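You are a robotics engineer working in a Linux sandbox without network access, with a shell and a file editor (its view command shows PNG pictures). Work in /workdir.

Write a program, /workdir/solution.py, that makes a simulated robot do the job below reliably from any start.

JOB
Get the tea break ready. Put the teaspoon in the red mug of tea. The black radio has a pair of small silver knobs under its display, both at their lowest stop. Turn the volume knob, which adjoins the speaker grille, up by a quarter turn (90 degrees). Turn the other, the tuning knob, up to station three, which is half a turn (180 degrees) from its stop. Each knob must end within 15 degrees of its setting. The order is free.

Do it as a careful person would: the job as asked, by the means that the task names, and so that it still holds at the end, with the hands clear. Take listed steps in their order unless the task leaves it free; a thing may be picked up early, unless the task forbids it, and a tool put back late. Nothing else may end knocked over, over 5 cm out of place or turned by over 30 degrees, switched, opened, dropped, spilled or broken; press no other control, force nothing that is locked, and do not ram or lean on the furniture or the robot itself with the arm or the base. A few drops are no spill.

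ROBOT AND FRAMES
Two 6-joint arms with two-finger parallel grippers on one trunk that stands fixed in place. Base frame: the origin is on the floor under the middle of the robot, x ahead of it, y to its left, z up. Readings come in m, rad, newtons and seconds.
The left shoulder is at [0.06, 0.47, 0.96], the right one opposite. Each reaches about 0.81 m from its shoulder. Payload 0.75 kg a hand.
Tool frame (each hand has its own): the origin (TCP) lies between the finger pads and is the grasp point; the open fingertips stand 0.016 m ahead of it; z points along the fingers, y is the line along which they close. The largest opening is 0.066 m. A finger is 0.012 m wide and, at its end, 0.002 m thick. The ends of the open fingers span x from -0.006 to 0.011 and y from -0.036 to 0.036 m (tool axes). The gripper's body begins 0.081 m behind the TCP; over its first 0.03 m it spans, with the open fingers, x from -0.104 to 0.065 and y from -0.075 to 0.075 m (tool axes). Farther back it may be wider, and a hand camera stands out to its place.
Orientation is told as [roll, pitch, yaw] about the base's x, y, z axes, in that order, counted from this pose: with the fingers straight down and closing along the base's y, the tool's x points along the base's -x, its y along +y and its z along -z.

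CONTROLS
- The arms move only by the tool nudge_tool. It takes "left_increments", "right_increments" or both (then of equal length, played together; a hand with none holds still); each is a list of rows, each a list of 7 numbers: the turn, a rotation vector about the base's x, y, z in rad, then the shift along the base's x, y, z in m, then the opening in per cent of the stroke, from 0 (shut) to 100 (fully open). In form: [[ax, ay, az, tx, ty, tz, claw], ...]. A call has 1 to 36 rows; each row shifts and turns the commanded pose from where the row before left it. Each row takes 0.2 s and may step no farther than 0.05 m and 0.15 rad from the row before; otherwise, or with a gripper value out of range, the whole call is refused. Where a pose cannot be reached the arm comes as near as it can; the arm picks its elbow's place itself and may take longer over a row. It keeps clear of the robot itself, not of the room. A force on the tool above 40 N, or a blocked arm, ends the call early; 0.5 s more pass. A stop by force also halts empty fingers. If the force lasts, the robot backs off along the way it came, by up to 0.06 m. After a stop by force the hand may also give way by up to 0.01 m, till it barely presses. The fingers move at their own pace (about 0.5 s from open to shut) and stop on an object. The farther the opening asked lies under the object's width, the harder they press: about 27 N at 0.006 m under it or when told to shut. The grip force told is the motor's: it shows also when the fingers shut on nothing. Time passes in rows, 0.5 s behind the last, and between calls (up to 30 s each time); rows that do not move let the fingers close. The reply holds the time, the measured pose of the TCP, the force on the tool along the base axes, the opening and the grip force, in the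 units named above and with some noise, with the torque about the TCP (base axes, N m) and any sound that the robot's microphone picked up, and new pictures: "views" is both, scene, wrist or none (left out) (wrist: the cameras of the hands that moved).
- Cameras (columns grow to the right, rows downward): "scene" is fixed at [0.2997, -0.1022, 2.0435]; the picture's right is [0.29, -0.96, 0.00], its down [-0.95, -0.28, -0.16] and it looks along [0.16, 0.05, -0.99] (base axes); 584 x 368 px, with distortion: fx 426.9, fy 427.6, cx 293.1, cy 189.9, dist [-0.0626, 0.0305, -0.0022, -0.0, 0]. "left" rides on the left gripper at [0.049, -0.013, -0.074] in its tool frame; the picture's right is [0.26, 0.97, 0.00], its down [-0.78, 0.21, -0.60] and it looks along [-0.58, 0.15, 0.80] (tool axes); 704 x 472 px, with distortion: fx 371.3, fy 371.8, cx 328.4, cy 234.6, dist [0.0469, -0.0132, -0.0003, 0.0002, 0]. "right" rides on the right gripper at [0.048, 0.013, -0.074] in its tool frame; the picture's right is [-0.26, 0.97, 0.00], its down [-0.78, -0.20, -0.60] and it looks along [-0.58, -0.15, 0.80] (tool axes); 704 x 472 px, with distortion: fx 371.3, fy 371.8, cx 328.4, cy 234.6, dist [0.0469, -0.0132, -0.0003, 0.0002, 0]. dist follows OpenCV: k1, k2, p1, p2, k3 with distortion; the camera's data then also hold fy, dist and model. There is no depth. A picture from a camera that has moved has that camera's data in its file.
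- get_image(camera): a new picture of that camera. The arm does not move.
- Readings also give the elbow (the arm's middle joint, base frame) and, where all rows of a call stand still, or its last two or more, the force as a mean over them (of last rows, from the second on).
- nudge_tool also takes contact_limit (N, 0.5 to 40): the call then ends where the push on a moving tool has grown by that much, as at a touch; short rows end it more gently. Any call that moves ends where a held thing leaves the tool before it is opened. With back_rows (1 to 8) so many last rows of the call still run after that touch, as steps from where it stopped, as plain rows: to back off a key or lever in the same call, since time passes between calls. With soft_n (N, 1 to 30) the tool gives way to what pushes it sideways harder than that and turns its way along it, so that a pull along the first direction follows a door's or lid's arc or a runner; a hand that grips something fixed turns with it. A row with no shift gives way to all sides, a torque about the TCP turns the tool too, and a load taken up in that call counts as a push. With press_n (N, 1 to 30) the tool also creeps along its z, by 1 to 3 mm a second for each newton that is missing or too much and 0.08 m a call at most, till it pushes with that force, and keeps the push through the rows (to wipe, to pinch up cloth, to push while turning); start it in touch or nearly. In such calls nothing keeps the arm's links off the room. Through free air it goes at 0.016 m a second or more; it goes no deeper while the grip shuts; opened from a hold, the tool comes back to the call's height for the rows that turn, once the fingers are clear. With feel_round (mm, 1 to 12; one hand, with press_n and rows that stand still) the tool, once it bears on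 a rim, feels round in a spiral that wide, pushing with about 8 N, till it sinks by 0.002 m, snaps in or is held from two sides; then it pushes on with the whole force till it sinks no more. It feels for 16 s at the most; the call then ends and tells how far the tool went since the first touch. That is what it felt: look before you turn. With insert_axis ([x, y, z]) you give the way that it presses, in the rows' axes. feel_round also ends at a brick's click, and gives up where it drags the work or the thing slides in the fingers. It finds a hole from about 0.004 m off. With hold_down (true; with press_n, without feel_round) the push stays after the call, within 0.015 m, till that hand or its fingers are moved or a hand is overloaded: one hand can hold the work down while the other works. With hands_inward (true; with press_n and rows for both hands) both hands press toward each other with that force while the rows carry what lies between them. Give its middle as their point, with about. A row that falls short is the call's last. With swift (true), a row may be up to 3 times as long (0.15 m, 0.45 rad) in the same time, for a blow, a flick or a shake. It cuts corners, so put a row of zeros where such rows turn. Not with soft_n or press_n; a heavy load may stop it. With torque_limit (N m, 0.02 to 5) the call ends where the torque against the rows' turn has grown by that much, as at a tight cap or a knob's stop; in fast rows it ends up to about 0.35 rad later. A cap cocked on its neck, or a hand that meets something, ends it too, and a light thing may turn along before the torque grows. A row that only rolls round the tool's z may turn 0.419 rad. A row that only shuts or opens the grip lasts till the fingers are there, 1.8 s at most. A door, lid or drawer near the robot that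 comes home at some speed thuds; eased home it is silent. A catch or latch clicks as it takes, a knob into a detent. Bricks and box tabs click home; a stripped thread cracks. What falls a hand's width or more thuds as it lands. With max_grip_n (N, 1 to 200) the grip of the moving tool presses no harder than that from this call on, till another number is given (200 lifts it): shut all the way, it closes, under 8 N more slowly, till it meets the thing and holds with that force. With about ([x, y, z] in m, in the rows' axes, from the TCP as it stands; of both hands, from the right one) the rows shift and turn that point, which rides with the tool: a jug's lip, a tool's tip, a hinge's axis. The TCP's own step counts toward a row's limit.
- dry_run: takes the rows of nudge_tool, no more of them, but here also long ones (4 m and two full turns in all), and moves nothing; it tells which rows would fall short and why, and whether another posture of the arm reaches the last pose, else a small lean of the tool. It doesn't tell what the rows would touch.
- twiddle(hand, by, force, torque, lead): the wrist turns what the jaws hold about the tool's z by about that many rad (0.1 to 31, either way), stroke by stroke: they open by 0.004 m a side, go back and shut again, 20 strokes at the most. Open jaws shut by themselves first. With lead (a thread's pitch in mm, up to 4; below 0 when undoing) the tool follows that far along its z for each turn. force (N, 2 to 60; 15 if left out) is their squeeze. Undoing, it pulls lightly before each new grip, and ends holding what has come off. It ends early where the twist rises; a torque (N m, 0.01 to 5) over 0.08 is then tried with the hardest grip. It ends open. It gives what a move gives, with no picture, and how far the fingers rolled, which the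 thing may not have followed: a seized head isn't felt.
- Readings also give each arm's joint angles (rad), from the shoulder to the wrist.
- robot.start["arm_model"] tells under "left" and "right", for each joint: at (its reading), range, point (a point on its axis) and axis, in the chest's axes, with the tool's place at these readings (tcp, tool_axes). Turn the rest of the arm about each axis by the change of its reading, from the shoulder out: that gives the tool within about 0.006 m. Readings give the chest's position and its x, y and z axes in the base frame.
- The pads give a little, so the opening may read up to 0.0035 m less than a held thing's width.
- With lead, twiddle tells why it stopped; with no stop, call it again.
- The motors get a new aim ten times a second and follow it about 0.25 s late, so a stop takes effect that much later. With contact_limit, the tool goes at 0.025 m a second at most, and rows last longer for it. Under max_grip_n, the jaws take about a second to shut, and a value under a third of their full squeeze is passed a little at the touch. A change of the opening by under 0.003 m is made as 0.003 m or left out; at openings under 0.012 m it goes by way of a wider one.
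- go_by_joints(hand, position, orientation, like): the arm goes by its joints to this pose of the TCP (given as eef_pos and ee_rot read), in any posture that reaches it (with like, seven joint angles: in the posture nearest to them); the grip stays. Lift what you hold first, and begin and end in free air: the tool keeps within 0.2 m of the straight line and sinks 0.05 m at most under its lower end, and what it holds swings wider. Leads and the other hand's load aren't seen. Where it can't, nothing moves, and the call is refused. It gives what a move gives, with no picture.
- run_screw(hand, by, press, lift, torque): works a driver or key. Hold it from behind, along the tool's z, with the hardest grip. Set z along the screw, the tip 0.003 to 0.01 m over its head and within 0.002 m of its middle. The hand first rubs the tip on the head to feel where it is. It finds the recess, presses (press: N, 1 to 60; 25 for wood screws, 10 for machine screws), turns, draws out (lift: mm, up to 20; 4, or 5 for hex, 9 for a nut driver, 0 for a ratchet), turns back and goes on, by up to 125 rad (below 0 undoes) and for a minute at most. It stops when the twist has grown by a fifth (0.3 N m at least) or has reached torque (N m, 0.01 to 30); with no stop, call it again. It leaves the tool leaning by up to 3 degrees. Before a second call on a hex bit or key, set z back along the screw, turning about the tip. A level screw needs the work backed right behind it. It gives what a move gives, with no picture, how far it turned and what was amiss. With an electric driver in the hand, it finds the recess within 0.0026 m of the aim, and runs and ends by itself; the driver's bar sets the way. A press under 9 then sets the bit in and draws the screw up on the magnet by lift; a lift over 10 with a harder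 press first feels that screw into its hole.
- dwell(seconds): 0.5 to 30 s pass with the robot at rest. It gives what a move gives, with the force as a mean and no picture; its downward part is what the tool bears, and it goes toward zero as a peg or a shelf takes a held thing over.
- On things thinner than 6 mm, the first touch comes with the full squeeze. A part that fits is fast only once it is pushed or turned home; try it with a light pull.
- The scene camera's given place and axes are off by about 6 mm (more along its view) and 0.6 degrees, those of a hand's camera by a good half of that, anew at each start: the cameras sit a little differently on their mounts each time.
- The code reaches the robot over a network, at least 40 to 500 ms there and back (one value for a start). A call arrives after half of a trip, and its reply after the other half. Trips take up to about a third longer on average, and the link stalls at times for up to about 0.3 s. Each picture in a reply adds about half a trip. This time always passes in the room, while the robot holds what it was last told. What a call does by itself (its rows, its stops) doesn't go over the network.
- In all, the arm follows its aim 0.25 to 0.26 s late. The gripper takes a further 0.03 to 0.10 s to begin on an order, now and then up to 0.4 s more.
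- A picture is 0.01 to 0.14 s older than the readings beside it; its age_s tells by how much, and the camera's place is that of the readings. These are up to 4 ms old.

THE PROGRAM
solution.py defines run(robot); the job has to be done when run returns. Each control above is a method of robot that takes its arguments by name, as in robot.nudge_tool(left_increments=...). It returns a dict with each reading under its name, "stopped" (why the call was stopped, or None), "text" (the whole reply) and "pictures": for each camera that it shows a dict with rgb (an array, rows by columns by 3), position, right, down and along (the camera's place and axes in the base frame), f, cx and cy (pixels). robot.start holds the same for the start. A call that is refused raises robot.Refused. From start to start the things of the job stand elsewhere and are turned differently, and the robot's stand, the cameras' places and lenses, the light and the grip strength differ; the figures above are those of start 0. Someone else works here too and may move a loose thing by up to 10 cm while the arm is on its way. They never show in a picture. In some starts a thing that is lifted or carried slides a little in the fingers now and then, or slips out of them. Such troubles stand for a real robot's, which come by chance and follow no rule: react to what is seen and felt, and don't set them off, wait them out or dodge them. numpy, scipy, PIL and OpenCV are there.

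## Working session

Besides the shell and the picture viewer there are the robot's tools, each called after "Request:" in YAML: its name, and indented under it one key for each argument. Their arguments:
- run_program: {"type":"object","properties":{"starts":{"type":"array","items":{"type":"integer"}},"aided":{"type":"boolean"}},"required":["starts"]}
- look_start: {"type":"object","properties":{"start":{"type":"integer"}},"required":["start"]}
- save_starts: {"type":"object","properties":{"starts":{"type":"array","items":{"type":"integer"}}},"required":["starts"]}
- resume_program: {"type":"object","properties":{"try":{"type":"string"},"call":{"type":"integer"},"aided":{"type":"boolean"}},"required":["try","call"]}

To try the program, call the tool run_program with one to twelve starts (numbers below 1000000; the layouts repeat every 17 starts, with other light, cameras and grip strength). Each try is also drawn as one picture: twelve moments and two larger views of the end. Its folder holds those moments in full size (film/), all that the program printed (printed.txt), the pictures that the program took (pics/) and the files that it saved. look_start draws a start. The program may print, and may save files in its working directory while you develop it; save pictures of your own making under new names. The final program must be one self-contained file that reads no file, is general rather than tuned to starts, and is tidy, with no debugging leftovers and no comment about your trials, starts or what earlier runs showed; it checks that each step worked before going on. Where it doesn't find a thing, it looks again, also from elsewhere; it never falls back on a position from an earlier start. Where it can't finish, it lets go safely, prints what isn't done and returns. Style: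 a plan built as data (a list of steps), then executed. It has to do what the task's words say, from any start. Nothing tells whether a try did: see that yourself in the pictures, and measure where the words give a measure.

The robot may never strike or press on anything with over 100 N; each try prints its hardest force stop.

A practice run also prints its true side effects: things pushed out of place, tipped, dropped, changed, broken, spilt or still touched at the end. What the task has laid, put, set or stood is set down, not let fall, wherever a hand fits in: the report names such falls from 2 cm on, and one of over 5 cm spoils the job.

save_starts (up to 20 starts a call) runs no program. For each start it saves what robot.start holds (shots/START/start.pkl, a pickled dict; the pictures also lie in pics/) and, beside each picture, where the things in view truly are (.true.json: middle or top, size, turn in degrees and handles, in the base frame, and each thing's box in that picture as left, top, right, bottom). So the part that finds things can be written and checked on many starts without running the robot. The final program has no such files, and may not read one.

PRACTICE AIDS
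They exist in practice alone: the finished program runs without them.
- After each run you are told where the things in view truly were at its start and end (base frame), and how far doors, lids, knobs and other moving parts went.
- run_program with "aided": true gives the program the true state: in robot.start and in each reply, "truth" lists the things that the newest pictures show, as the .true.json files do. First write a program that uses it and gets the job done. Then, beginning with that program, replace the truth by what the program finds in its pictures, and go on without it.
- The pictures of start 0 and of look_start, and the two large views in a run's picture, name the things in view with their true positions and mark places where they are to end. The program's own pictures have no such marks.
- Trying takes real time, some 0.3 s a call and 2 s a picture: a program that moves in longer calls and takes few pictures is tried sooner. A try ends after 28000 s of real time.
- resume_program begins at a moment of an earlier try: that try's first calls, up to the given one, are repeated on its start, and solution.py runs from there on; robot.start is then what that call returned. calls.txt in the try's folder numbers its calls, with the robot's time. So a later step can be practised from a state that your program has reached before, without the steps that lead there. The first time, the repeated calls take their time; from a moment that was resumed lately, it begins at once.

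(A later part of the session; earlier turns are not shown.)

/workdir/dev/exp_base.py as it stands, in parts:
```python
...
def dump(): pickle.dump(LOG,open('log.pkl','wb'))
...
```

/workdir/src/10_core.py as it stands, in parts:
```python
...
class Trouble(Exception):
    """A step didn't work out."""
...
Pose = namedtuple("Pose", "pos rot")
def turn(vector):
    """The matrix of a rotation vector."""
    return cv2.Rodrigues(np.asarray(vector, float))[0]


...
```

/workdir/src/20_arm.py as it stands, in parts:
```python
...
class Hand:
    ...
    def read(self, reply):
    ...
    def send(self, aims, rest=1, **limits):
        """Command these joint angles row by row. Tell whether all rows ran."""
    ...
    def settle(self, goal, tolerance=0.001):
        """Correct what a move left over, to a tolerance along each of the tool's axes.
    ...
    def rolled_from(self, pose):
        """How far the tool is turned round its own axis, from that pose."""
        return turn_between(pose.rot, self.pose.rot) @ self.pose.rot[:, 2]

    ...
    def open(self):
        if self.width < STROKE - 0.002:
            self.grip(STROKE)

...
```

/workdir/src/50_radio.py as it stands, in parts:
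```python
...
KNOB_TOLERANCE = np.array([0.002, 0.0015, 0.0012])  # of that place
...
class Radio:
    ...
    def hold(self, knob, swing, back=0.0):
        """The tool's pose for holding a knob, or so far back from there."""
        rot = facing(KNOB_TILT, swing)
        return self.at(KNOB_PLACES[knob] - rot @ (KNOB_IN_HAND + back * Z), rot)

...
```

```bash
cd /workdir; ls src dev runs; cat src/10_core.py
```

```text
dev:
build.py
dbg.py
e1.py
e10.py
e11.py
e12.py
e13.py
e14.py
e15.py
e16.py
e2.py
e3.py
e4.py
e5.py
e6.py
e7.py
e8.py
e9.py
exp_base.py
lag.py
lib.py
mont.py
rep.py
sol.py
sv.py
t_cal.py
t_radio.py
x1.py
x2.py
x3.py
x4.py
x5.py
x6.py
x7.py
x8.py

runs:
002_start0
003_start0
004_start0
005_start0
006_start0
006_start6
009_start0
009_start14
009_start6
010_start0
011_start0
012_start0
013_start0
014_start0
015_start0

src:
10_core.py
20_arm.py
40_radio_eye.py
50_radio.py
"""Tea break: stand the teaspoon in the red mug, and set the radio's two knobs.

Lengths are in metres and angles in radians, in the robot's base frame unless a
name says otherwise. An orientation is a matrix whose columns are a frame's axes.
"""
from collections import namedtuple

import cv2
import numpy as np
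from scipy import ndimage
from scipy.optimize import least_squares
from scipy.spatial.transform import Rotation

X, Y, Z = np.eye(3)
DEG = np.pi / 180
COUNTER = 0.91                      # height of the counter's top


class Trouble(Exception):
    """A step didn't work out."""


# ---------------------------------------------------------------- geometry

Pose = namedtuple("Pose", "pos rot")


def turn(vector):
    """The matrix of a rotation vector."""
    return cv2.Rodrigues(np.asarray(vector, float))[0]


def turn_between(start, end):
    """The rotation vector that takes one orientation to another."""
    return Rotation.from_matrix(end @ start.T).as_rotvec()


def unit(vector):
    return vector / np.linalg.norm(vector, axis=-1, keepdims=True)


def wrap(angle):
    return (angle + np.pi) % (2 * np.pi) - np.pi


def heading(angle):
    return np.array([np.cos(angle), np.sin(angle), 0.0])


def place(pose, points):
    """Points of a frame, told in the base frame."""
    return pose.pos + np.asarray(points) @ pose.rot.T


def within(pose, points):
    """Points of the base frame, told in a frame."""
    return (np.asarray(points) - pose.pos) @ pose.rot


def shifted(pose, shift):
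    return Pose(pose.pos + shift, pose.rot)


def between(start, end, part):
    """The pose that lies this part of the straight way from start to end."""
    return Pose(start.pos + part * (end.pos - start.pos),
                turn(part * turn_between(start.rot, end.rot)) @ start.rot)


def polyline(corners, pieces):
    """The line through these corners, each stretch cut into short segments."""
    corners = np.asarray(corners, float)
    parts = np.linspace(0.08, 0.92, pieces + 1)[:, None]
    points = corners[:-1, None] + parts * np.diff(corners, axis=0)[:, None]
    return np.stack([points[:, :-1], points[:, 1:]], axis=2).reshape(-1, 2, 3)


def circle(centre, first, second, radius, pieces):
    """A circle as short segments, running from the first axis to the second."""
    angles = np.linspace(0, 2 * np.pi, pieces + 1)[:, None]
    points = centre + radius * (np.cos(angles) * first + np.sin(angles) * second)
    return np.stack([points[:-1], points[1:]], axis=1)


# ---------------------------------------------------------------- pictures

class View:
    """A picture together with its camera."""

    def __init__(self, picture):
        self.rgb = cv2.GaussianBlur(np.asarray(picture["rgb"], np.float32), (0, 0), 0.8)
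        self.grey = self.rgb.mean(axis=2)
        self.camera = Pose(np.array(picture["position"], float),
                           np.column_stack([picture[k] for k in ("right", "down", "along")]))
        self.focal = np.array([picture["f"], picture.get("fy", picture["f"])], float)
        self.centre = np.array([picture["cx"], picture["cy"]], float)
        self.dist = np.array(picture.get("dist", np.zeros(5)), float)
        self.clear = np.ones(self.grey.shape, np.float32)     # 0 where the fingers hide the room

    def project(self, points):
        local = within(self.camera, points)
        flat = local[..., :2] / np.maximum(local[..., 2:], 1e-3)
        u, v = flat[..., 0], flat[..., 1]
        k1, k2, p1, p2, k3 = self.dist
        r2 = np.minimum(u * u + v * v, 1.8)
        gain = 1 + r2 * (k1 + r2 * (k2 + r2 * k3))
        bent = np.stack([u * gain + 2 * p1 * u * v + p2 * (r2 + 2 * u * u),
                         v * gain + 2 * p2 * u * v + p1 * (r2 + 2 * v * v)], axis=-1)
        return bent * self.focal + self.centre

    def rays(self, pixels):
        flat = (np.asarray(pixels, float).reshape(-1, 1, 2) - self.centre) / self.focal
        flat = cv2.undistortPoints(flat, np.eye(3), self.dist).reshape(-1, 2)
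        rays = np.column_stack([flat, np.ones(len(flat))]) @ self.camera.rot.T
        return unit(rays).reshape(*np.shape(pixels)[:-1], 3)

    def on_level(self, pixels, height):
        """Where these pixels' rays meet a level plane."""
        rays = self.rays(pixels)
        return self.camera.pos + rays * (height - self.camera.pos[2]) / rays[..., 2:]

    def sees(self, pixels):
        return sample(self.clear, pixels, cv2.BORDER_CONSTANT) > 0.99


def sample(image, pixels, outside=cv2.BORDER_REPLICATE):
    """The image's values at these pixels."""
    spots = np.clip(pixels, -9, 9999).astype(np.float32).reshape(-1, 2)
    block = np.resize(spots, (len(spots) // 512 + 1, 512, 2))
    values = cv2.remap(image, block, None, cv2.INTER_LINEAR, borderMode=outside)
    return values.reshape(-1, *image.shape[2:])[:len(spots)].reshape(np.shape(pixels)[:-1] + image.shape[2:])


def likeness(image, valid, pattern):
    """The correlation of a pattern with each place of an image, over the valid pixels alone."""
    valid, pattern = valid.astype(np.float32), pattern.astype(np.float32)
    image, ones = (image - image.mean()).astype(np.float32) * valid, np.ones_like(pattern)

    def total(values, weights):
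        return cv2.matchTemplate(values, weights, cv2.TM_CCORR)

    count = np.maximum(total(valid, ones), 1)
    seen, meant = total(image, ones), total(valid, pattern)
    both = total(image, pattern) - seen * meant / count
    seen_spread = total(image ** 2, ones) - seen ** 2 / count + 0.002 * pattern.size
    meant_spread = total(valid, pattern ** 2) - meant ** 2 / count + 0.002 * pattern.size
    return both / np.sqrt(np.abs(seen_spread * meant_spread)) * np.sqrt(count / pattern.size)


def edge_marks(view, segments):
    """The segments' middles in the picture, and the normals to their right."""
    ends = view.project(segments)
    along = unit(ends[:, 1] - ends[:, 0] + 1e-9)
    return ends.mean(axis=1), np.column_stack([-along[:, 1], along[:, 0]])


def brighter(image):
    """A measure of edges: how much brighter the image is on a line's right than on its left."""
    return lambda spots, step: sample(image, spots + step) - sample(image, spots - step)


def differing(image):
    """A measure of edges: how much a colour image differs between a line's two sides."""
    return lambda spots, step: np.sqrt((brighter(image)(spots, step) ** 2).mean(axis=-1))


def by_parts(measures, lengths):
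    """A measure of edges that has another measure for each part of an outline."""
    cuts = np.cumsum(lengths)[:-1]
    return lambda spots, step: np.concatenate([
        measure(*part) for measure, *part in zip(measures, np.split(spots, cuts), np.split(step, cuts))])


def search_outline(view, edge, outline, guesses, reach, strong):
    """Slide each guess's outline over the picture; give the best guess and its shift in pixels.

    An outline is a set of short segments; edge measures the picture across them, and
    counts in full from the value strong on.
    """
    steps = np.arange(-reach, reach + 1, 2.0)
    shifts = np.stack(np.meshgrid(steps, steps), axis=-1).reshape(-1, 2)
    best = (-np.inf, None, None)
    for guess in guesses:
        middles, normals = edge_marks(view, outline(guess))
        spots = middles[:, None] + shifts
        scores = (np.tanh(edge(spots, 2 * normals[:, None]) / strong) * view.sees(spots)).sum(axis=0)
        if scores.max() > best[0]:
            best = (scores.max(), guess, shifts[scores.argmax()])
    return best[1:]


Fit = namedtuple("Fit", "value seen matched")


def fit_outline(view, edge, outline, guess, spread, least, reaches=(6, 4, 2.5, 2.5), shift=0):
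    """Adjust an outline's parameters till it lies on the picture's edges.

    spread is how far each parameter may be from the guess, least the weakest edge
    that counts. The result tells which segments are in sight, and
    which of them lie on an edge.
    """
    value = guess = np.array(guess, float)
    for reach in reaches:
        middles, normals = edge_marks(view, outline(value))
        middles, shift = middles + shift, 0
        offsets = np.arange(-reach, reach + 0.01, 0.25)
        spots = middles[:, None] + offsets[:, None] * normals[:, None]
        rise = edge(spots, normals[:, None])
        found = spots[np.arange(len(spots)), rise.argmax(axis=1)]
        seen = view.sees(spots).all(axis=1)
        usable = seen & (rise.max(axis=1) > least)

        def misses(trial):
            return ((view.project(outline(trial)).mean(axis=1) - found) * normals).sum(axis=1)

        def costs(scaled):
            miss = misses(guess + scaled * spread)[usable]
            soft = 0.25 * reach
            return np.r_[np.sign(miss) * soft * np.sqrt(np.log1p((miss / soft) ** 2)), 0.7 * scaled]

        if usable.sum() < 8:
            return Fit(value, seen, np.zeros_like(seen))
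        first = least_squares(lambda s: np.r_[misses(guess + s * spread)[usable], s],
                              (value - guess) / spread, loss="soft_l1", max_nfev=10).x
        value = guess + least_squares(costs, first, max_nfev=15).x * spread
    return Fit(value, seen, usable & (np.abs(misses(value)) < 1.5))


def share(fit, part=slice(None)):
    """The share of an outline's visible segments that lie on an edge."""
    return fit.matched[part].sum() / max(fit.seen[part].sum(), 1)
```

```bash
cd /workdir; cat src/20_arm.py
```

```text
# ---------------------------------------------------------------- arms

STROKE = 0.066                      # widest opening of a gripper
TIP = np.array([0.004, 0.0, 0.016])  # middle between the fingertips, in the tool frame
FINGERS_DOWN = np.diag([-1.0, 1.0, -1.0])
JOINT_PLAY = np.array([1.5, 19.0, 4.0, 1.5, 2.0, 2.0]) * 1e-3   # how far friction lets a joint lag
LAG_TRUST = np.array([0.6, 1.0, 0.7, 0.5, 0.5, 0.5])            # how much one move tells of the lag
LEAST_BEND = 0.45                   # of the elbow: a straighter arm can't be steered finely


class Arm:
    """The kinematics of one arm."""

    def __init__(self, start, side):
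        model = start["arm_model"][side]
        chest = Pose(np.array(start["chest position"]), np.array(start["chest axes"]).T)
        self.used = [i for i, axis in enumerate(model["axis"]) if np.linalg.norm(axis) > 0.5]
        self.home = np.array(model["at"])[self.used]
        self.low, self.high = np.array(model["range"])[self.used].T
        self.points = place(chest, model["point"])[self.used]
        self.axes = unit(np.array(model["axis"])[self.used]) @ chest.rot.T
        axes = Rotation.from_matrix(chest.rot @ np.array(model["tool_axes"]).T).as_matrix()
        self.tool = Pose(place(chest, model["tcp"]), axes)

    def chain(self, joints):
        """The tool's pose, and a point on each joint's axis with that axis."""
        rot, pos, points, axes = np.eye(3), np.zeros(3), [], []
        for point, axis, angle in zip(self.points, self.axes, joints - self.home):
            points.append(rot @ point + pos)
            axes.append(rot @ axis)
            rot = rot @ turn(axis * angle)
            pos = points[-1] - rot @ point
        return Pose(rot @ self.tool.pos + pos, rot @ self.tool.rot), np.array(points), np.array(axes)

    def pose(self, joints):
        return self.chain(joints)[0]

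    def steer(self, joints, goal, weight):
        """The error of the tool's pose, and how each joint moves the tool. Turns count by weight."""
        pose, points, axes = self.chain(joints)
        error = np.r_[goal.pos - pose.pos, weight * turn_between(pose.rot, goal.rot)]
        return error, np.vstack([np.cross(axes, pose.pos - points).T, weight * axes.T])

    def solve(self, goal, near):
        """The joint angles for a pose that lie next to the given ones; None if there are none."""
        joints = np.array(near, float)
        for _ in range(40):
            error, jacobian = self.steer(joints, goal, 0.2)
            if np.linalg.norm(error) < 2e-5:
                return joints
            step = jacobian.T @ np.linalg.solve(jacobian @ jacobian.T + 2e-6 * np.eye(6), error)
            joints = joints + step * min(1.0, 0.3 / np.abs(step).max())
            joints[2] = max(joints[2], 0.22)
        return None

    def room(self, joints):
        """How far a posture is from the nearest joint limit or the stretched arm."""
        if joints is None:
            return -np.inf
        return min((joints - self.low).min(), (self.high - joints).min(), joints[2] - LEAST_BEND)


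def finger_outline(opening):
    """The edges of both fingers near their tips, as the hand's camera sees them (tool frame)."""
    pad = opening / 2 - 0.0002
    upper = [[0.0134, pad + 0.0141, -0.009], [0.0089, pad + 0.0023, 0.016]]
    lower = [[0.0089, pad, 0.016], [-0.0008, pad, 0.016], [-0.0106, pad + 0.0027, -0.009]]
    finger = np.vstack([polyline(upper, 14), polyline(lower[:2], 6), polyline(lower[1:], 14)])
    return np.vstack([finger, (finger * [1, -1, 1])[:, ::-1]])


def finger_cover(view, tool, opening):
    """Mark the part of a hand camera's picture that the fingers hide."""
    pad = opening / 2 - 0.001
    finger = np.array([[0.0100, pad, 0.017], [0.0100, pad + 0.004, 0.017], [-0.0018, pad, 0.017],
                       [0.0190, pad + 0.026, -0.030], [-0.0200, pad + 0.003, -0.030],
                       [0.0240, pad + 0.045, -0.045], [-0.0330, pad + 0.002, -0.060],
                       [0.0290, pad + 0.002, -0.036], [0.0200, pad + 0.060, -0.066]])
    for side in (1, -1):
        corners = np.clip(view.project(place(tool, finger * [1, side, 1])), -4000, 4000)
        cv2.fillConvexPoly(view.clear, cv2.convexHull(corners.astype(np.int32)), 0)


class Hand:
    """One arm with its gripper and camera.

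    The joints come to rest behind their command, by an amount that depends on the way
    they last moved. The hand keeps track of that lag and aims past a goal by as much.
    """

    def __init__(self, robot, side):
        self.robot, self.side = robot, side
        self.arm = Arm(robot.start, side)
        self.joints = np.array(robot.start[side + "_joint angles"])[self.arm.used]
        self.read(robot.start)
        self.aim = self.joints.copy()           # the commanded joint angles
        self.sag = np.zeros(6)                  # the middle of each joint's lag
        self.opening = self.width               # the commanded opening
        self.camera_shift = None                # error of the camera's mount, in the tool frame

    def read(self, reply):
        angles = Rotation.from_euler("xyz", reply[self.side + "_ee_rot"])
        self.pose = Pose(np.array(reply[self.side + "_eef_pos"]), angles.as_matrix() @ FINGERS_DOWN)
        self.width = reply[self.side + "_grip_width"]
        self.force = np.array(reply[self.side + "_contact_force"])
        told = np.array(reply[self.side + "_joint angles"])[self.arm.used]
        solved = self.arm.solve(self.pose, told)
        self.joints = told if solved is None or np.abs(solved - told).max() > 0.02 else solved

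    def send(self, aims, rest=1, **limits):
        """Command these joint angles row by row. Tell whether all rows ran."""
        claw = float(np.clip(100 * self.opening / STROKE, 0, 100))
        poses = [self.arm.pose(joints) for joints in [self.aim, *aims]]
        rows = [[*map(float, turn_between(a.rot, b.rot)), *map(float, b.pos - a.pos), claw]
                for a, b in zip(poses, poses[1:])] + [[0.0] * 6 + [claw]] * rest
        for first in range(0, len(rows), 36):
            reply = self.robot.nudge_tool(**{self.side + "_increments": rows[first:first + 36]}, **limits)
            self.read(reply)
            if reply["stopped"] or "out of reach" in reply["text"]:
                self.aim = self.joints - self.sag
                return False
        self.aim = np.array([self.aim, *aims][-1])
        return True

    def follow(self, postures, pace=0.025, **limits):
        """Go through these postures, at most pace metres a row. Tell whether the hand got through."""
        aims, aim, passed, ways = [], self.aim, self.joints, np.zeros(6)
        for posture in postures:
            moves = np.abs(posture - passed) > 0.0006
            ways = np.where(moves, np.sign(posture - passed), ways)
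            goal = np.where(moves, posture - self.sag + ways * JOINT_PLAY, aim)
            goal = np.clip(goal, self.arm.low + 0.002, self.arm.high - 0.002)
            a, b = self.arm.pose(aim), self.arm.pose(goal)
            rows = max(np.linalg.norm(b.pos - a.pos) / pace, np.abs(goal - aim).max() / 0.12,
                       np.linalg.norm(turn_between(a.rot, b.rot)) / 0.1, 0.5)
            aims += list(np.linspace(aim, goal, int(np.ceil(rows)) + 1)[1:])
            aim, passed = goal, np.where(moves, posture, passed)
        before = self.joints
        if not self.send(aims, **limits):
            return False
        lag = self.joints - self.aim
        sag = np.where(ways != 0, lag + ways * JOINT_PLAY, np.clip(self.sag, lag - JOINT_PLAY, lag + JOINT_PLAY))
        stuck = (ways != 0) & ((self.joints - before) * ways < 0.0004)
        self.sag += LAG_TRUST * (sag - self.sag) - 0.1 * stuck * ways * JOINT_PLAY
        return True

    def straight_way(self, goal, start=None):
        """Postures along the straight way to a pose; None if the arm can't keep to it."""
        joints = self.joints if start is None else start
        origin = self.arm.pose(joints)
        count = max(np.linalg.norm(goal.pos - origin.pos) / 0.02,
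                    np.linalg.norm(turn_between(origin.rot, goal.rot)) / 0.1, 1)
        way = []
        for part in np.linspace(0, 1, int(np.ceil(count)) + 1)[1:]:
            joints = self.arm.solve(between(origin, goal, part), joints)
            if joints is None or (joints < self.arm.low).any() or (joints > self.arm.high).any():
                return None
            way.append(joints)
        return way

    def go(self, goal, pace=0.025):
        """Move straight to a pose."""
        way = self.straight_way(goal)
        if way is None:
            raise Trouble(f"the {self.side} arm can't reach a pose that it needs")
        if not self.follow(way, pace):
            raise Trouble(f"the {self.side} arm was stopped on its way")

    def swing_to(self, joints):
        """Go to a posture through free air. This also tells the arm its command anew."""
        goal = self.arm.pose(joints)
        like = np.zeros(7)
        like[self.arm.used] = joints
        angles = Rotation.from_matrix(goal.rot @ FINGERS_DOWN).as_euler("xyz")
        try:
            reply = self.robot.go_by_joints(hand=self.side, position=goal.pos.tolist(),
                                            orientation=angles.tolist(), like=like.tolist())
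        except self.robot.Refused as refusal:
            raise Trouble(f"the {self.side} arm has no way to go: {refusal}") from None
        ways = np.sign(joints - self.joints) * (np.abs(joints - self.joints) > 0.06)
        self.read(reply)
        self.aim = self.joints.copy() if reply["stopped"] else np.array(joints)
        self.sag = self.joints - self.aim + ways * JOINT_PLAY
        if reply["stopped"]:
            raise Trouble(f"the {self.side} arm was stopped on its way")

    def settle(self, goal, tolerance=0.001):
        """Correct what a move left over, to a tolerance along each of the tool's axes.

        The shoulder is the coarsest joint: it is spared where a slight tilt does as well.
        """
        weight = 0.012
        for _ in range(8):
            error, jacobian = self.arm.steer(self.joints, goal, weight)
            if (np.abs(error[:3] @ goal.rot) < tolerance).all() and np.linalg.norm(error[3:]) < weight * 3 * DEG:
                return
            for free in (np.arange(6) != 1, np.full(6, True)):
                damped = np.vstack([jacobian * free, 0.003 * np.eye(6)])
                step = np.linalg.lstsq(damped, np.r_[error, np.zeros(6)], rcond=None)[0]
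                if np.linalg.norm(error - jacobian @ step) < weight * 2.5 * DEG:
                    break
            if not self.follow([self.joints + step], 0.01, rest=2):
                raise Trouble(f"the {self.side} arm was stopped on its way")

    def rolled_from(self, pose):
        """How far the tool is turned round its own axis, from that pose."""
        return turn_between(pose.rot, self.pose.rot) @ self.pose.rot[:, 2]

    def roll(self, angle):
        """Turn the wrist's last joint, with the others at ease."""
        eased = self.joints - self.sag
        rows = int(abs(angle) / 0.1) + 2
        if not self.send(np.linspace(eased, eased + angle * (np.arange(6) == 5), rows)):
            raise Trouble(f"the {self.side} wrist was stopped")

    def grip(self, opening, force=200):
        """Move the fingers, with the arm at ease; give the width at which they come to rest."""
        self.opening = opening
        self.send([self.joints - self.sag], rest=4, max_grip_n=force)
        return self.width

    def open(self):
        if self.width < STROKE - 0.002:
            self.grip(STROKE)

    def look(self, reply=None):
        """A picture of the hand's camera, with the camera's place corrected."""
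        reply = reply or self.robot.get_image(camera=self.side)
        if self.side + "_eef_pos" in reply:
            self.read(reply)
        view = View(reply["pictures"][self.side])
        if self.camera_shift is None and self.width > 0.9 * STROKE:
            self.calibrate(view)
        if self.camera_shift is not None:
            view.camera = shifted(view.camera, self.pose.rot @ self.camera_shift)
        finger_cover(view, self.pose, self.width)
        return view

    def calibrate(self, view):
        """Find where the camera sits on its mount, from where it sees the open fingers."""
        fingers = finger_outline(self.width)

        def outline(shift):
            return place(self.pose, fingers - shift)

        along = within(Pose(np.zeros(3), self.pose.rot), view.camera.rot[:, 2])
        guesses = [along * depth for depth in np.arange(-0.009, 0.01, 0.0015)]
        guess, shift = search_outline(view, brighter(view.grey), outline, guesses, 40, 25)
        fit = fit_outline(view, brighter(view.grey), outline, guess, np.full(3, 0.01), 5, shift=shift)
        half = len(fingers) // 2
        if min(share(fit, slice(half)), share(fit, slice(half, None))) > 0.6:
            self.camera_shift = fit.value
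```

```bash
cd /workdir; cat src/40_radio_eye.py src/50_radio.py; cat dev/build.py dev/dbg.py dev/x5.py dev/rep.py dev/lib.py
```

```text
# ---------------------------------------------------------------- seeing the radio

# The radio's frame: its origin lies between the knobs' rims, x points into the radio, z up.
KNOB_PLACES = {"volume": np.array([0.0, 0.0235, 0.0]), "tuning": np.array([0.0, -0.0235, 0.0])}
KNOB_RADIUS = 0.013
KNOB_HEIGHT = COUNTER + 0.056
POINTER_WIDTH = 0.0022
POINTER_HEIGHT = 0.0024             # over the knob's rim
PANEL = 0.014
DISPLAY = (-0.0273, 0.0273, 0.0483, 0.0698)     # from and to in y, then in z
GRILLE = (0.0561, 0.1884, -0.0276, 0.0818)


def panel_outline(box, pieces):
    right, left, low, high = box
    return polyline([[PANEL, y, z] for y, z in ((right, low), (left, low), (left, high), (right, high), (right, low))],
                    pieces)


RADIO_PARTS = {"volume": circle(KNOB_PLACES["volume"], Y, Z, KNOB_RADIUS, 40),
               "tuning": circle(KNOB_PLACES["tuning"], Y, Z, KNOB_RADIUS, 40),
               "grille": panel_outline(GRILLE, 16), "display": panel_outline(DISPLAY, 10)}
WHOLE_FRONT = ("volume", "tuning", "grille")


def guess_radios(view):
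    """Places where the picture looks like the radio's dark front with its bright parts, best first."""
    cell = 0.003
    y, z = np.meshgrid(np.arange(-0.045, 0.115, cell), np.arange(-0.033, 0.09, cell))
    grille = (y > GRILLE[0]) & (z > GRILLE[2]) & (z < GRILLE[3])
    digits = (np.abs(y) < DISPLAY[1] - 0.004) & (z > DISPLAY[2] + 0.004) & (z < DISPLAY[3] - 0.004)
    knobs = np.hypot(np.abs(y) - KNOB_PLACES["volume"][1], z + 0.006) < KNOB_RADIUS
    pattern = cv2.GaussianBlur((grille + digits + 0.7 * knobs).astype(np.float32), (0, 0), 1)
    corner = np.array([PANEL, y[0, 0], z[0, 0]])
    shade = np.log(cv2.GaussianBlur(view.grey, (0, 0), 1.5) + 15)
    found = []
    for distance in 0.11 * 1.08 ** np.arange(22):
        y, z = np.meshgrid(view.camera.pos[1] + np.arange(-0.5, 0.6, cell),
                           KNOB_HEIGHT + np.arange(-0.05 - 0.13 * distance, 0.11 + 0.13 * distance, cell))
        wall = np.stack([np.full(y.shape, view.camera.pos[0] + distance), y, z], axis=-1)
        pixels = view.project(wall)
        _, score, _, (column, row) = cv2.minMaxLoc(likeness(sample(shade, pixels), view.sees(pixels), pattern))
        found.append((score, wall[row, column] - corner))
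    return [spot for score, spot in sorted(found, key=lambda f: -f[0])[:3] if score > 0.45]


def is_close(view, radio):
    """Whether the hand is so close that the knobs mirror it, and may look as dark as the panel."""
    return np.linalg.norm(radio.pos - view.camera.pos) < 0.115


def fit_radio(view, guesses, reach, spread, needed):
    """The radio's pose next to one of the guesses; None unless the needed parts show there.

    reach is how many pixels the guesses may be off, spread how far the pose may be changed.
    """
    red, _, blue = np.moveaxis(view.rgb, 2, 0)
    knob_edge = differing(view.rgb) if is_close(view, guesses[0]) else brighter(view.grey)
    edges = {"volume": knob_edge, "tuning": knob_edge, "grille": brighter(view.grey),
             "display": brighter(100 * (red - blue) / (red + blue + 20))}
    edge = by_parts([edges[part] for part in needed], [len(RADIO_PARTS[part]) for part in needed])
    parts = np.vstack([RADIO_PARTS[part] for part in needed])
    near, shift = search_outline(view, edge, lambda pose: place(pose, parts), guesses, reach, 20)

    def pose_of(change):
        return Pose(near.pos + near.rot @ change[:3], turn(change[3:]) @ near.rot)

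    fit = fit_outline(view, edge, lambda change: place(pose_of(change), parts), np.zeros(6),
                      np.array(spread), 3, (7, 5, 3, 2.5, 2.5), shift)
    owner = np.concatenate([[part] * len(RADIO_PARTS[part]) for part in needed])
    if all(share(fit, owner == part) > (0.4 if is_close(view, near) else 0.6) and fit.matched[owner == part].sum() >= 10
           for part in needed):
        return pose_of(fit.value)
    return None


def find_radio(view):
    """The radio's pose, looked for all over the picture; or None."""
    for spot in guess_radios(view):
        guesses = [Pose(view.camera.pos + scale * (spot - view.camera.pos), turn([roll, 0, yaw]))
                   for scale in (0.95, 1, 1.05) for roll in (-0.07, 0, 0.07) for yaw in (-0.2, 0, 0.2)]
        radio = fit_radio(view, guesses, 12, [0.03] * 3 + [0.1] * 3, WHOLE_FRONT)
        if radio:
            return radio
    return None


def read_pointer(view, radio, knob):
    """How far a knob's pointer stands from straight up, clockwise; None if it doesn't show."""
    angles = np.arange(360)[:, None, None] * DEG
    outward, across = np.cos(angles) * Z - np.sin(angles) * Y, np.sin(angles) * Z + np.cos(angles) * Y
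    line = KNOB_PLACES[knob] - POINTER_HEIGHT * X + np.linspace(0.0055, 0.0105, 9)[:, None] * outward

    def colours(offset):
        return sample(view.rgb, view.project(place(radio, line + offset * across)))

    def sharp_edge(side):
        inner, outer, beyond = (colours(side * (POINTER_WIDTH / 2 + step)) for step in (-3e-4, 3e-4, 9e-4))
        return np.linalg.norm(np.median(inner - 2 * outer + beyond, axis=1), axis=-1)

    if is_close(view, radio):           # in the hand's shade only the pointer's two edges show
        bar = np.sqrt(sharp_edge(-1) * sharp_edge(1))
    else:
        bar = np.median((colours(0) - np.maximum(colours(-0.002), colours(0.002))).mean(axis=-1), axis=1)
    bar = ndimage.gaussian_filter1d(bar * view.sees(view.project(place(radio, line[:, 4]))), 2, mode="wrap")
    best = bar.argmax()
    rival = np.roll(bar, -best)[40:-40].max()
    read_pointer.q = (bar[best], rival)
    return wrap((best - 135) * DEG) + 135 * DEG if bar[best] > max(2.5 * rival, 4) else None


# ---------------------------------------------------------------- working the radio

KNOB_TILT = 28 * DEG                # the hand comes from above, to clear the counter and what is on it
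KNOB_IN_HAND = np.array([0.0025, 0.0, 0.0085])      # the middle of a held knob's rim, in the tool frame
KNOB_TOLERANCE = np.array([0.002, 0.0015, 0.0012])  # of that place
KNOB_OPENING = 0.037
KNOB_SQUEEZE = 12                   # newtons
KNOB_STROKE = 38 * DEG              # the most that one roll of the wrist turns a knob
KNOB_POSTURE = np.array([0.4, 0.6, 1.1, -0.7, 0.6, 0.8])


def facing(tilt, swing=0.0, yaw=0.0):
    """The tool pointing along x and tilted down, its camera underneath; swung round x, then round z."""
    return turn(Z * yaw) @ turn(X * swing) @ turn(Y * (tilt - np.pi / 2)) @ FINGERS_DOWN


class Radio:
    """Finds the radio and sets its knobs, with one hand."""

    def __init__(self, hand):
        self.hand = hand
        self.pose = None
        self.angles = {}

    def at(self, point, rot):
        """A tool pose told in the radio's frame."""
        return Pose(place(self.pose, point), self.pose.rot @ rot)

    def hold(self, knob, swing, back=0.0):
        """The tool's pose for holding a knob, or so far back from there."""
        rot = facing(KNOB_TILT, swing)
        return self.at(KNOB_PLACES[knob] - rot @ (KNOB_IN_HAND + back * Z), rot)

    def best_swing(self, knob):
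        """The side from which the arm comes at a knob with both elbow and wrist well bent."""
        def ease(swing):
            joints = self.hand.arm.solve(self.hold(knob, swing), KNOB_POSTURE)
            return -1 if joints is None else min(joints[2] - 0.35, joints[4], 0.42) - 0.05 * abs(swing - 0.1)
        return max(np.arange(-10, 21, 5) * DEG, key=ease)

    def find(self):
        """Look over the back of the counter till the radio shows, and read its knobs."""
        hand = self.hand
        for yaw, tilt in ((22, 52), (5, 52), (38, 52), (22, 65), (-12, 45), (55, 50), (-30, 50)):
            spot = Pose(np.array([0.44, -0.29, COUNTER + 0.26]), facing(tilt * DEG, 0, yaw * DEG))
            hand.swing_to(hand.arm.solve(spot, KNOB_POSTURE))
            hand.open()
            self.pose = find_radio(hand.look())
            if self.pose is not None and self.read():
                return
        raise Trouble("the radio wasn't found")

    def read(self):
        """Measure the radio's pose and both knobs' angles, from where its whole front is in view."""
        for side, height, yaw in ((-0.02, 0.085, 18), (-0.03, 0.1, 10), (0.0, 0.095, 22)):
            self.hand.opening = STROKE
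            self.hand.go(self.at([-0.125, side, height], facing(42 * DEG, 5 * DEG, yaw * DEG)))
            view = self.hand.look()
            seen = fit_radio(view, [self.pose], 60, [0.03] * 3 + [0.1] * 3, WHOLE_FRONT) or find_radio(view)
            if seen:
                self.pose = seen
                self.angles = {knob: read_pointer(view, seen, knob) for knob in KNOB_PLACES}
                print('read', {k: a and round(a / DEG) for k, a in self.angles.items()}, [t.get('now') for n, t in self.hand.robot.truth().items() if 'radio' in n and 'knob' in n], len(self.hand.robot.log))
                if None not in self.angles.values():
                    return True
        return False

    def track(self, knobs, reach):
        """Correct the radio's pose from close by. Give the picture, or None if it didn't serve."""
        view = self.hand.look()
        seen = fit_radio(view, [self.pose], reach, [reach * 1e-4, 0.01, 0.01, 0.02, 0.001, 0.001], [*knobs, "display"])
        k = knobs[0]
        print('   track', k[0], seen and (within(self.pose, seen.pos) * 1000).round(1), 'in hand', seen and (within(self.hand.pose, place(seen, KNOB_PLACES[k])) * 1000).round(1), end=' ')
        a = seen and read_pointer(view, seen, k)
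        T = self.hand.robot.truth().get('site radio %s knob' % k)
        print('angle', a and round(a / DEG), T and (T['now'], T['centre']))
        self.pose = seen or self.pose
        return seen and view

    def reach_for(self, knob, swing):
        """Bring the open fingers round a knob."""
        hand = self.hand
        for side, height in ((0.003, 0.022), (0.008, 0.032), (-0.004, 0.027)):
            hand.go(self.at([-0.03, side, height], facing(32 * DEG, swing)), 0.015)
            if self.track(list(KNOB_PLACES), 60):
                break
        else:
            raise Trouble("the knobs couldn't be made out from close by")
        hand.opening = KNOB_OPENING
        for back in (0.019, 0.016, 0.016, 0.016):
            hand.go(self.hold(knob, swing, back), 0.012)
            self.track([knob], 36)
            if (np.abs(within(self.hold(knob, swing), hand.pose.pos)[:2]) < 0.003).all():
                break
        hand.go(self.hold(knob, swing, 0.003), 0.006)

    def stroke(self, knob, swing, angle):
        """Turn a knob by about this angle, with one roll of the wrist. Tell whether the fingers held it."""
        hand = self.hand
        roll = angle / np.cos(KNOB_TILT)
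        hold = self.hold(knob, swing)
        hand.settle(Pose(hold.pos, hold.rot @ turn(Z * hand.rolled_from(hold))), KNOB_TOLERANCE)
        hand.roll(-roll / 2 - hand.rolled_from(hold))
        held = abs(hand.grip(0, KNOB_SQUEEZE) - 2 * KNOB_RADIUS) < 0.005
        print('   grip', round(hand.width * 1000, 1), 'by', round(angle / DEG), 'off', (within(hold, hand.pose.pos) * 1000).round(1), len(hand.robot.log), end=' ')
        if held:
            hand.roll(roll)
        print('rolled', round(hand.width * 1000, 1), (within(hold, hand.pose.pos) * 1000).round(1))
        hand.grip(KNOB_OPENING)
        hand.roll(-hand.rolled_from(hold))
        return held

    def turn_knob(self, knob, setting):
        """Go to a knob, turn it stroke by stroke as near to its setting as shows from there, and come away."""
        hand, swing, angle = self.hand, self.best_swing(knob), self.angles[knob]
        above = ([-0.04, 0.0, 0.075], facing(36 * DEG, swing))
        hand.go(self.at(*above))
        self.reach_for(knob, swing)
        self.track([knob], 24)
        for _ in range(9):
            missing = setting - angle
            if abs(missing) < 4 * DEG:
                break
            step = missing / np.ceil(abs(missing) / KNOB_STROKE)
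            held = self.stroke(knob, swing, step)
            view = self.track([knob], 24)
            seen = view and read_pointer(view, self.pose, knob)
            if seen is not None and abs(seen - angle - step / 2) < abs(step) / 2 + 25 * DEG:
                angle = seen
            elif held:
                angle += step
            else:
                break
        hand.go(self.hold(knob, swing, 0.022), 0.008)
        hand.go(self.at(*above))

    def set_knob(self, knob, setting):
        """Turn a knob till a look from farther off shows it at its setting."""
        for _ in range(4):
            if abs(setting - self.angles[knob]) < 7 * DEG:
                return
            self.turn_knob(knob, setting)
            if not self.read():
                self.find()
        if abs(setting - self.angles[knob]) > 12 * DEG:
            raise Trouble(f"the {knob} knob stands at {self.angles[knob] / DEG:.0f} degrees")
import glob,sys
src=''.join(open(f).read() for f in sorted(glob.glob('/workdir/src/*.py')))
open('/workdir/dev/sol.py','w').write(src)
if len(sys.argv)>1:
    extra='' if sys.argv[1]=='final' else ''.join(open('/workdir/dev/'+f).read() for f in sys.argv[1:])
    open('/workdir/solution.py','w').write(src+extra)


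# ---- development only
import pickle as _pickle, traceback as _tb
np.set_printoptions(precision=3, suppress=True, linewidth=200)
class Logged:
    def __init__(s, robot):
        s._r = robot; s.start = robot.start; s.Refused = robot.Refused; s.log = [('start', {}, dict(robot.start))]; s.last = robot.start
    def __getattr__(s, name):
        f = getattr(s._r, name)
        def call(**kw):
            r = f(**kw); s.log.append((name, kw, dict(r))); s.last = r
            if r.get('stopped') or 'out of reach' in r['text']: print('  [call %d]' % (len(s.log) - 1), r.get('stopped'), [l[:150] for l in r['text'].split('\n') if 'out of reach' in l])
            snd = [l for l in r['text'].split('\n') if 'sound' in l or 'heard' in l]
            if snd: print('  [call %d]' % (len(s.log) - 1), snd)
            return r
        return call
    def truth(s, r=None): return {t['name']: t for t in (r or s.last).get('truth', [])}
def logged(fn):
    def run(robot):
        r = Logged(robot)
        try: fn(r)
        except Exception: print(_tb.format_exc()[-1200:])
        finally: _pickle.dump(r.log, open('log.pkl', 'wb'))
    return run
def knobR(t,phi):
    t=np.radians(t);z=np.array([np.cos(t),0,-np.sin(t)]);y=np.array([0,1,0.]);x=np.cross(y,z)
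    return turn([np.radians(phi),0,0])@np.c_[x,y,z]
def graspR(sdir,a):
    s=heading(sdir*DEG);a=a*DEG
    z=-np.cos(a)*Z+np.sin(a)*s; y=np.cross(Z,s)
    return np.c_[np.cross(y,z),y,z]
def jgo(h,pos,rot):
    q=h.arm.solve(Pose(np.array(pos,float),rot),h.joints)
    if h.arm.room(q)<0: print('unreachable',pos,q); return False
    return h.follow([q])
@logged
def run(robot):
    H=Hand(robot,'right');H.look(robot.start)
    R=Radio(H);R.find();print('found',R.pose.pos,len(robot.log))
    R.set_knob('volume',90*DEG);print(len(robot.log))
    R.set_knob('tuning',180*DEG);print(len(robot.log),robot.last['time'])
import sol,pickle,numpy as np,cv2
np.set_printoptions(precision=1,suppress=True,linewidth=200)
def views(f,side):
    L=pickle.load(open(f,'rb'))
    class R: start=L[0][2]
    h=sol.Hand(R,side);out=[]
    for i,(n,kw,r) in enumerate(L):
        if side+'_eef_pos' in r:h.read(r)
        if side in r.get('pictures',{}):
            v=h.look(r);v.i=i;v.pose=h.pose;v.joints=h.joints;v.width=h.width;v.truth={t['name']:t for t in r.get('truth',[])};out.append(v)
    return out
def draw(v,segs=(),pts=(),cover=True,gamma=.7):
    im=(255*(v.rgb[...,::-1]/255)**gamma).astype(np.uint8).copy()
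    if cover:
        c,_=cv2.findContours((v.clear<.5).astype(np.uint8),cv2.RETR_LIST,cv2.CHAIN_APPROX_SIMPLE);cv2.drawContours(im,c,-1,(255,128,0),1)
    for S in segs:
        for u in v.project(S).mean(1):
            if abs(u).max()<3000:cv2.circle(im,tuple((u*16).astype(int)),12,(0,255,0),-1,cv2.LINE_AA,4)
    for u in pts:cv2.circle(im,tuple(np.array(u).astype(int)),4,(0,0,255),1)
    cv2.putText(im,str(getattr(v,'i','')),(3,18),0,.7,(0,255,255),2)
    return im
def sheet(ims,cols,sc=1,out='/workdir/v/a.png'):
    ims=[cv2.resize(i,None,fx=sc,fy=sc,interpolation=cv2.INTER_AREA if sc<1 else cv2.INTER_CUBIC) for i in ims]
    while len(ims)%cols:ims.append(np.zeros_like(ims[0]))
    cv2.imwrite(out,np.vstack([np.hstack(ims[i:i+cols]) for i in range(0,len(ims),cols)]))
import numpy as np, cv2, pickle, json
from scipy.spatial.transform import Rotation as Rot
R0=np.diag([-1.,1.,-1.])
def rpy2R(r): return Rot.from_euler('xyz',r).as_matrix()@R0
def R2rpy(R): return Rot.from_matrix(R@R0.T).as_euler('xyz')
def rv(v): return Rot.from_rotvec(v).as_matrix()
class Arm:
    def __init__(s,start,hand):
        m=start['arm_model'][hand]; s.off=np.array(start['chest position'])
        s.idx=[i for i,a in enumerate(m['axis']) if np.linalg.norm(a)>.5]
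        s.at=np.array(m['at'])[s.idx]; s.rng=np.array(m['range'])[s.idx]
        s.pt=np.array(m['point'])[s.idx]+s.off; ax=np.array(m['axis'])[s.idx]; s.ax=ax/np.linalg.norm(ax,axis=1)[:,None]
        s.tcp=np.array(m['tcp'])+s.off; s.R=Rot.from_matrix(np.array(m['tool_axes']).T).as_matrix()
    def fk(s,q,full=False):
        R=np.eye(3);t=np.zeros(3);P=[];A=[]
        for i in range(6):
            P.append(R@s.pt[i]+t);A.append(R@s.ax[i])
            Ri=rv(s.ax[i]*(q[i]-s.at[i])); t=t+R@(s.pt[i]-Ri@s.pt[i]); R=R@Ri
        p=R@s.tcp+t
        if full: return p,R@s.R,np.array(P),np.array(A)
        return p,R@s.R
    def ik(s,p,R,q0,n=60):
        q=np.array(q0,float)
        for _ in range(n):
            pp,RR,P,A=s.fk(q,True)
            e=np.r_[p-pp,0.2*Rot.from_matrix(R@RR.T).as_rotvec()]
            if np.linalg.norm(e)<1e-5: break
            J=np.vstack([np.cross(A,pp-P).T,0.2*A.T])
            dq=J.T@np.linalg.solve(J@J.T+1e-5*np.eye(6),e)
            dq*=min(1,0.3/np.abs(dq).max())
            q=np.clip(q+dq,s.rng[:,0],s.rng[:,1])
        return q,np.linalg.norm(e)
def K(p): return np.array([[p['f'],0,p['cx']],[0,p.get('fy',p['f']),p['cy']],[0,0,1.]])
def camR(p): return np.array([p['right'],p['down'],p['along']]).T
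def proj(p,X):
    X=np.atleast_2d(X); c=(X-np.array(p['position']))@camR(p)
    return cv2.projectPoints(c.reshape(-1,1,3),np.zeros(3),np.zeros(3),K(p),np.array(p['dist'],float))[0].reshape(-1,2)
def rays(p,uv):
    n=cv2.undistortPoints(np.array(uv,float).reshape(-1,1,2),K(p),np.array(p['dist'],float)).reshape(-1,2)
    return np.c_[n,np.ones(len(n))]@camR(p).T
def onz(p,uv,z):
    r=rays(p,uv);o=np.array(p['position']); return o+r*((z-o[2])/r[:,2])[:,None]
def load(s): return pickle.load(open(f'/workdir/shots/{s}/start.pkl','rb'))
def truth(s,c=None):
    T={}
    for cc in ([c] if c else ['left','right','scene']):
        for t in json.load(open(f'/workdir/shots/{s}/pics/000_{cc}.true.json'))['things']: T[t['name']]=t
    return T
```

```bash
cd /workdir; python3 - <<'E'
import re
p='src/20_arm.py';s=open(p).read()
a=s.index('    def roll(self, angle):');b=s.index('    def open(self):')
s=s[:a]+'''    def eased(self):
        """The command with the strain taken off the shoulder, so that friction holds it where it is."""
        return np.where(np.arange(6) == 1, self.joints - self.sag, self.aim)

    def roll(self, angle):
        """Turn the wrist's last joint alone."""
        goal = self.eased()
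        goal[5] = self.joints[5] + angle
        if not self.send(np.linspace(self.eased(), goal, int(abs(angle) / 0.1) + 2)):
            raise Trouble(f"the {self.side} wrist was stopped")

    def grip(self, opening, force=200):
        """Move the fingers alone; give the width at which they come to rest."""
        self.opening = opening
        self.send([self.eased()], rest=4, max_grip_n=force)
        return self.width

'''+s[b:]
open(p,'w').write(s)
p='src/50_radio.py';s=open(p).read()
s=s.replace('''        hand.settle(Pose(hold.pos, hold.rot @ turn(Z * hand.rolled_from(hold))), KNOB_TOLERANCE)
        hand.roll(-roll / 2 - hand.rolled_from(hold))
''','''        hand.roll(-roll / 2 - hand.rolled_from(hold))
        hand.settle(Pose(hold.pos, hold.rot @ turn(Z * -roll / 2)), KNOB_TOLERANCE)
''')
open(p,'w').write(s)
p='dev/dbg.py';s=open(p).read()
s=s.replace("class Logged:","""import builtins as _b
_out = []
def print(*a, **k):
    import io
    f = io.StringIO(); _b.print(*a, file=f, **k); _out.append(f.getvalue())
class Logged:""")
s=s.replace("except Exception: print(_tb.format_exc()[-1200:])","except Exception: print(_tb.format_exc()[-1200:]); _b.print(_tb.format_exc()[-300:])")
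s=s.replace("finally: _pickle.dump(r.log, open('log.pkl', 'wb'))","finally: _pickle.dump(r.log, open('log.pkl', 'wb')); open('dbg.txt', 'w').write(''.join(_out)); _b.print('calls', len(r.log))")
open(p,'w').write(s)
p='dev/x5.py';s=open(p).read()
s=s.replace(",robot.last['time']","")
open(p,'w').write(s)
E
cd dev; python3 build.py dbg.py x5.py; du -sh ../runs; df -h /workdir | tail -1
```

```text
272M	../runs
/dev/vda        252G  1.9G   80G   3% /
```

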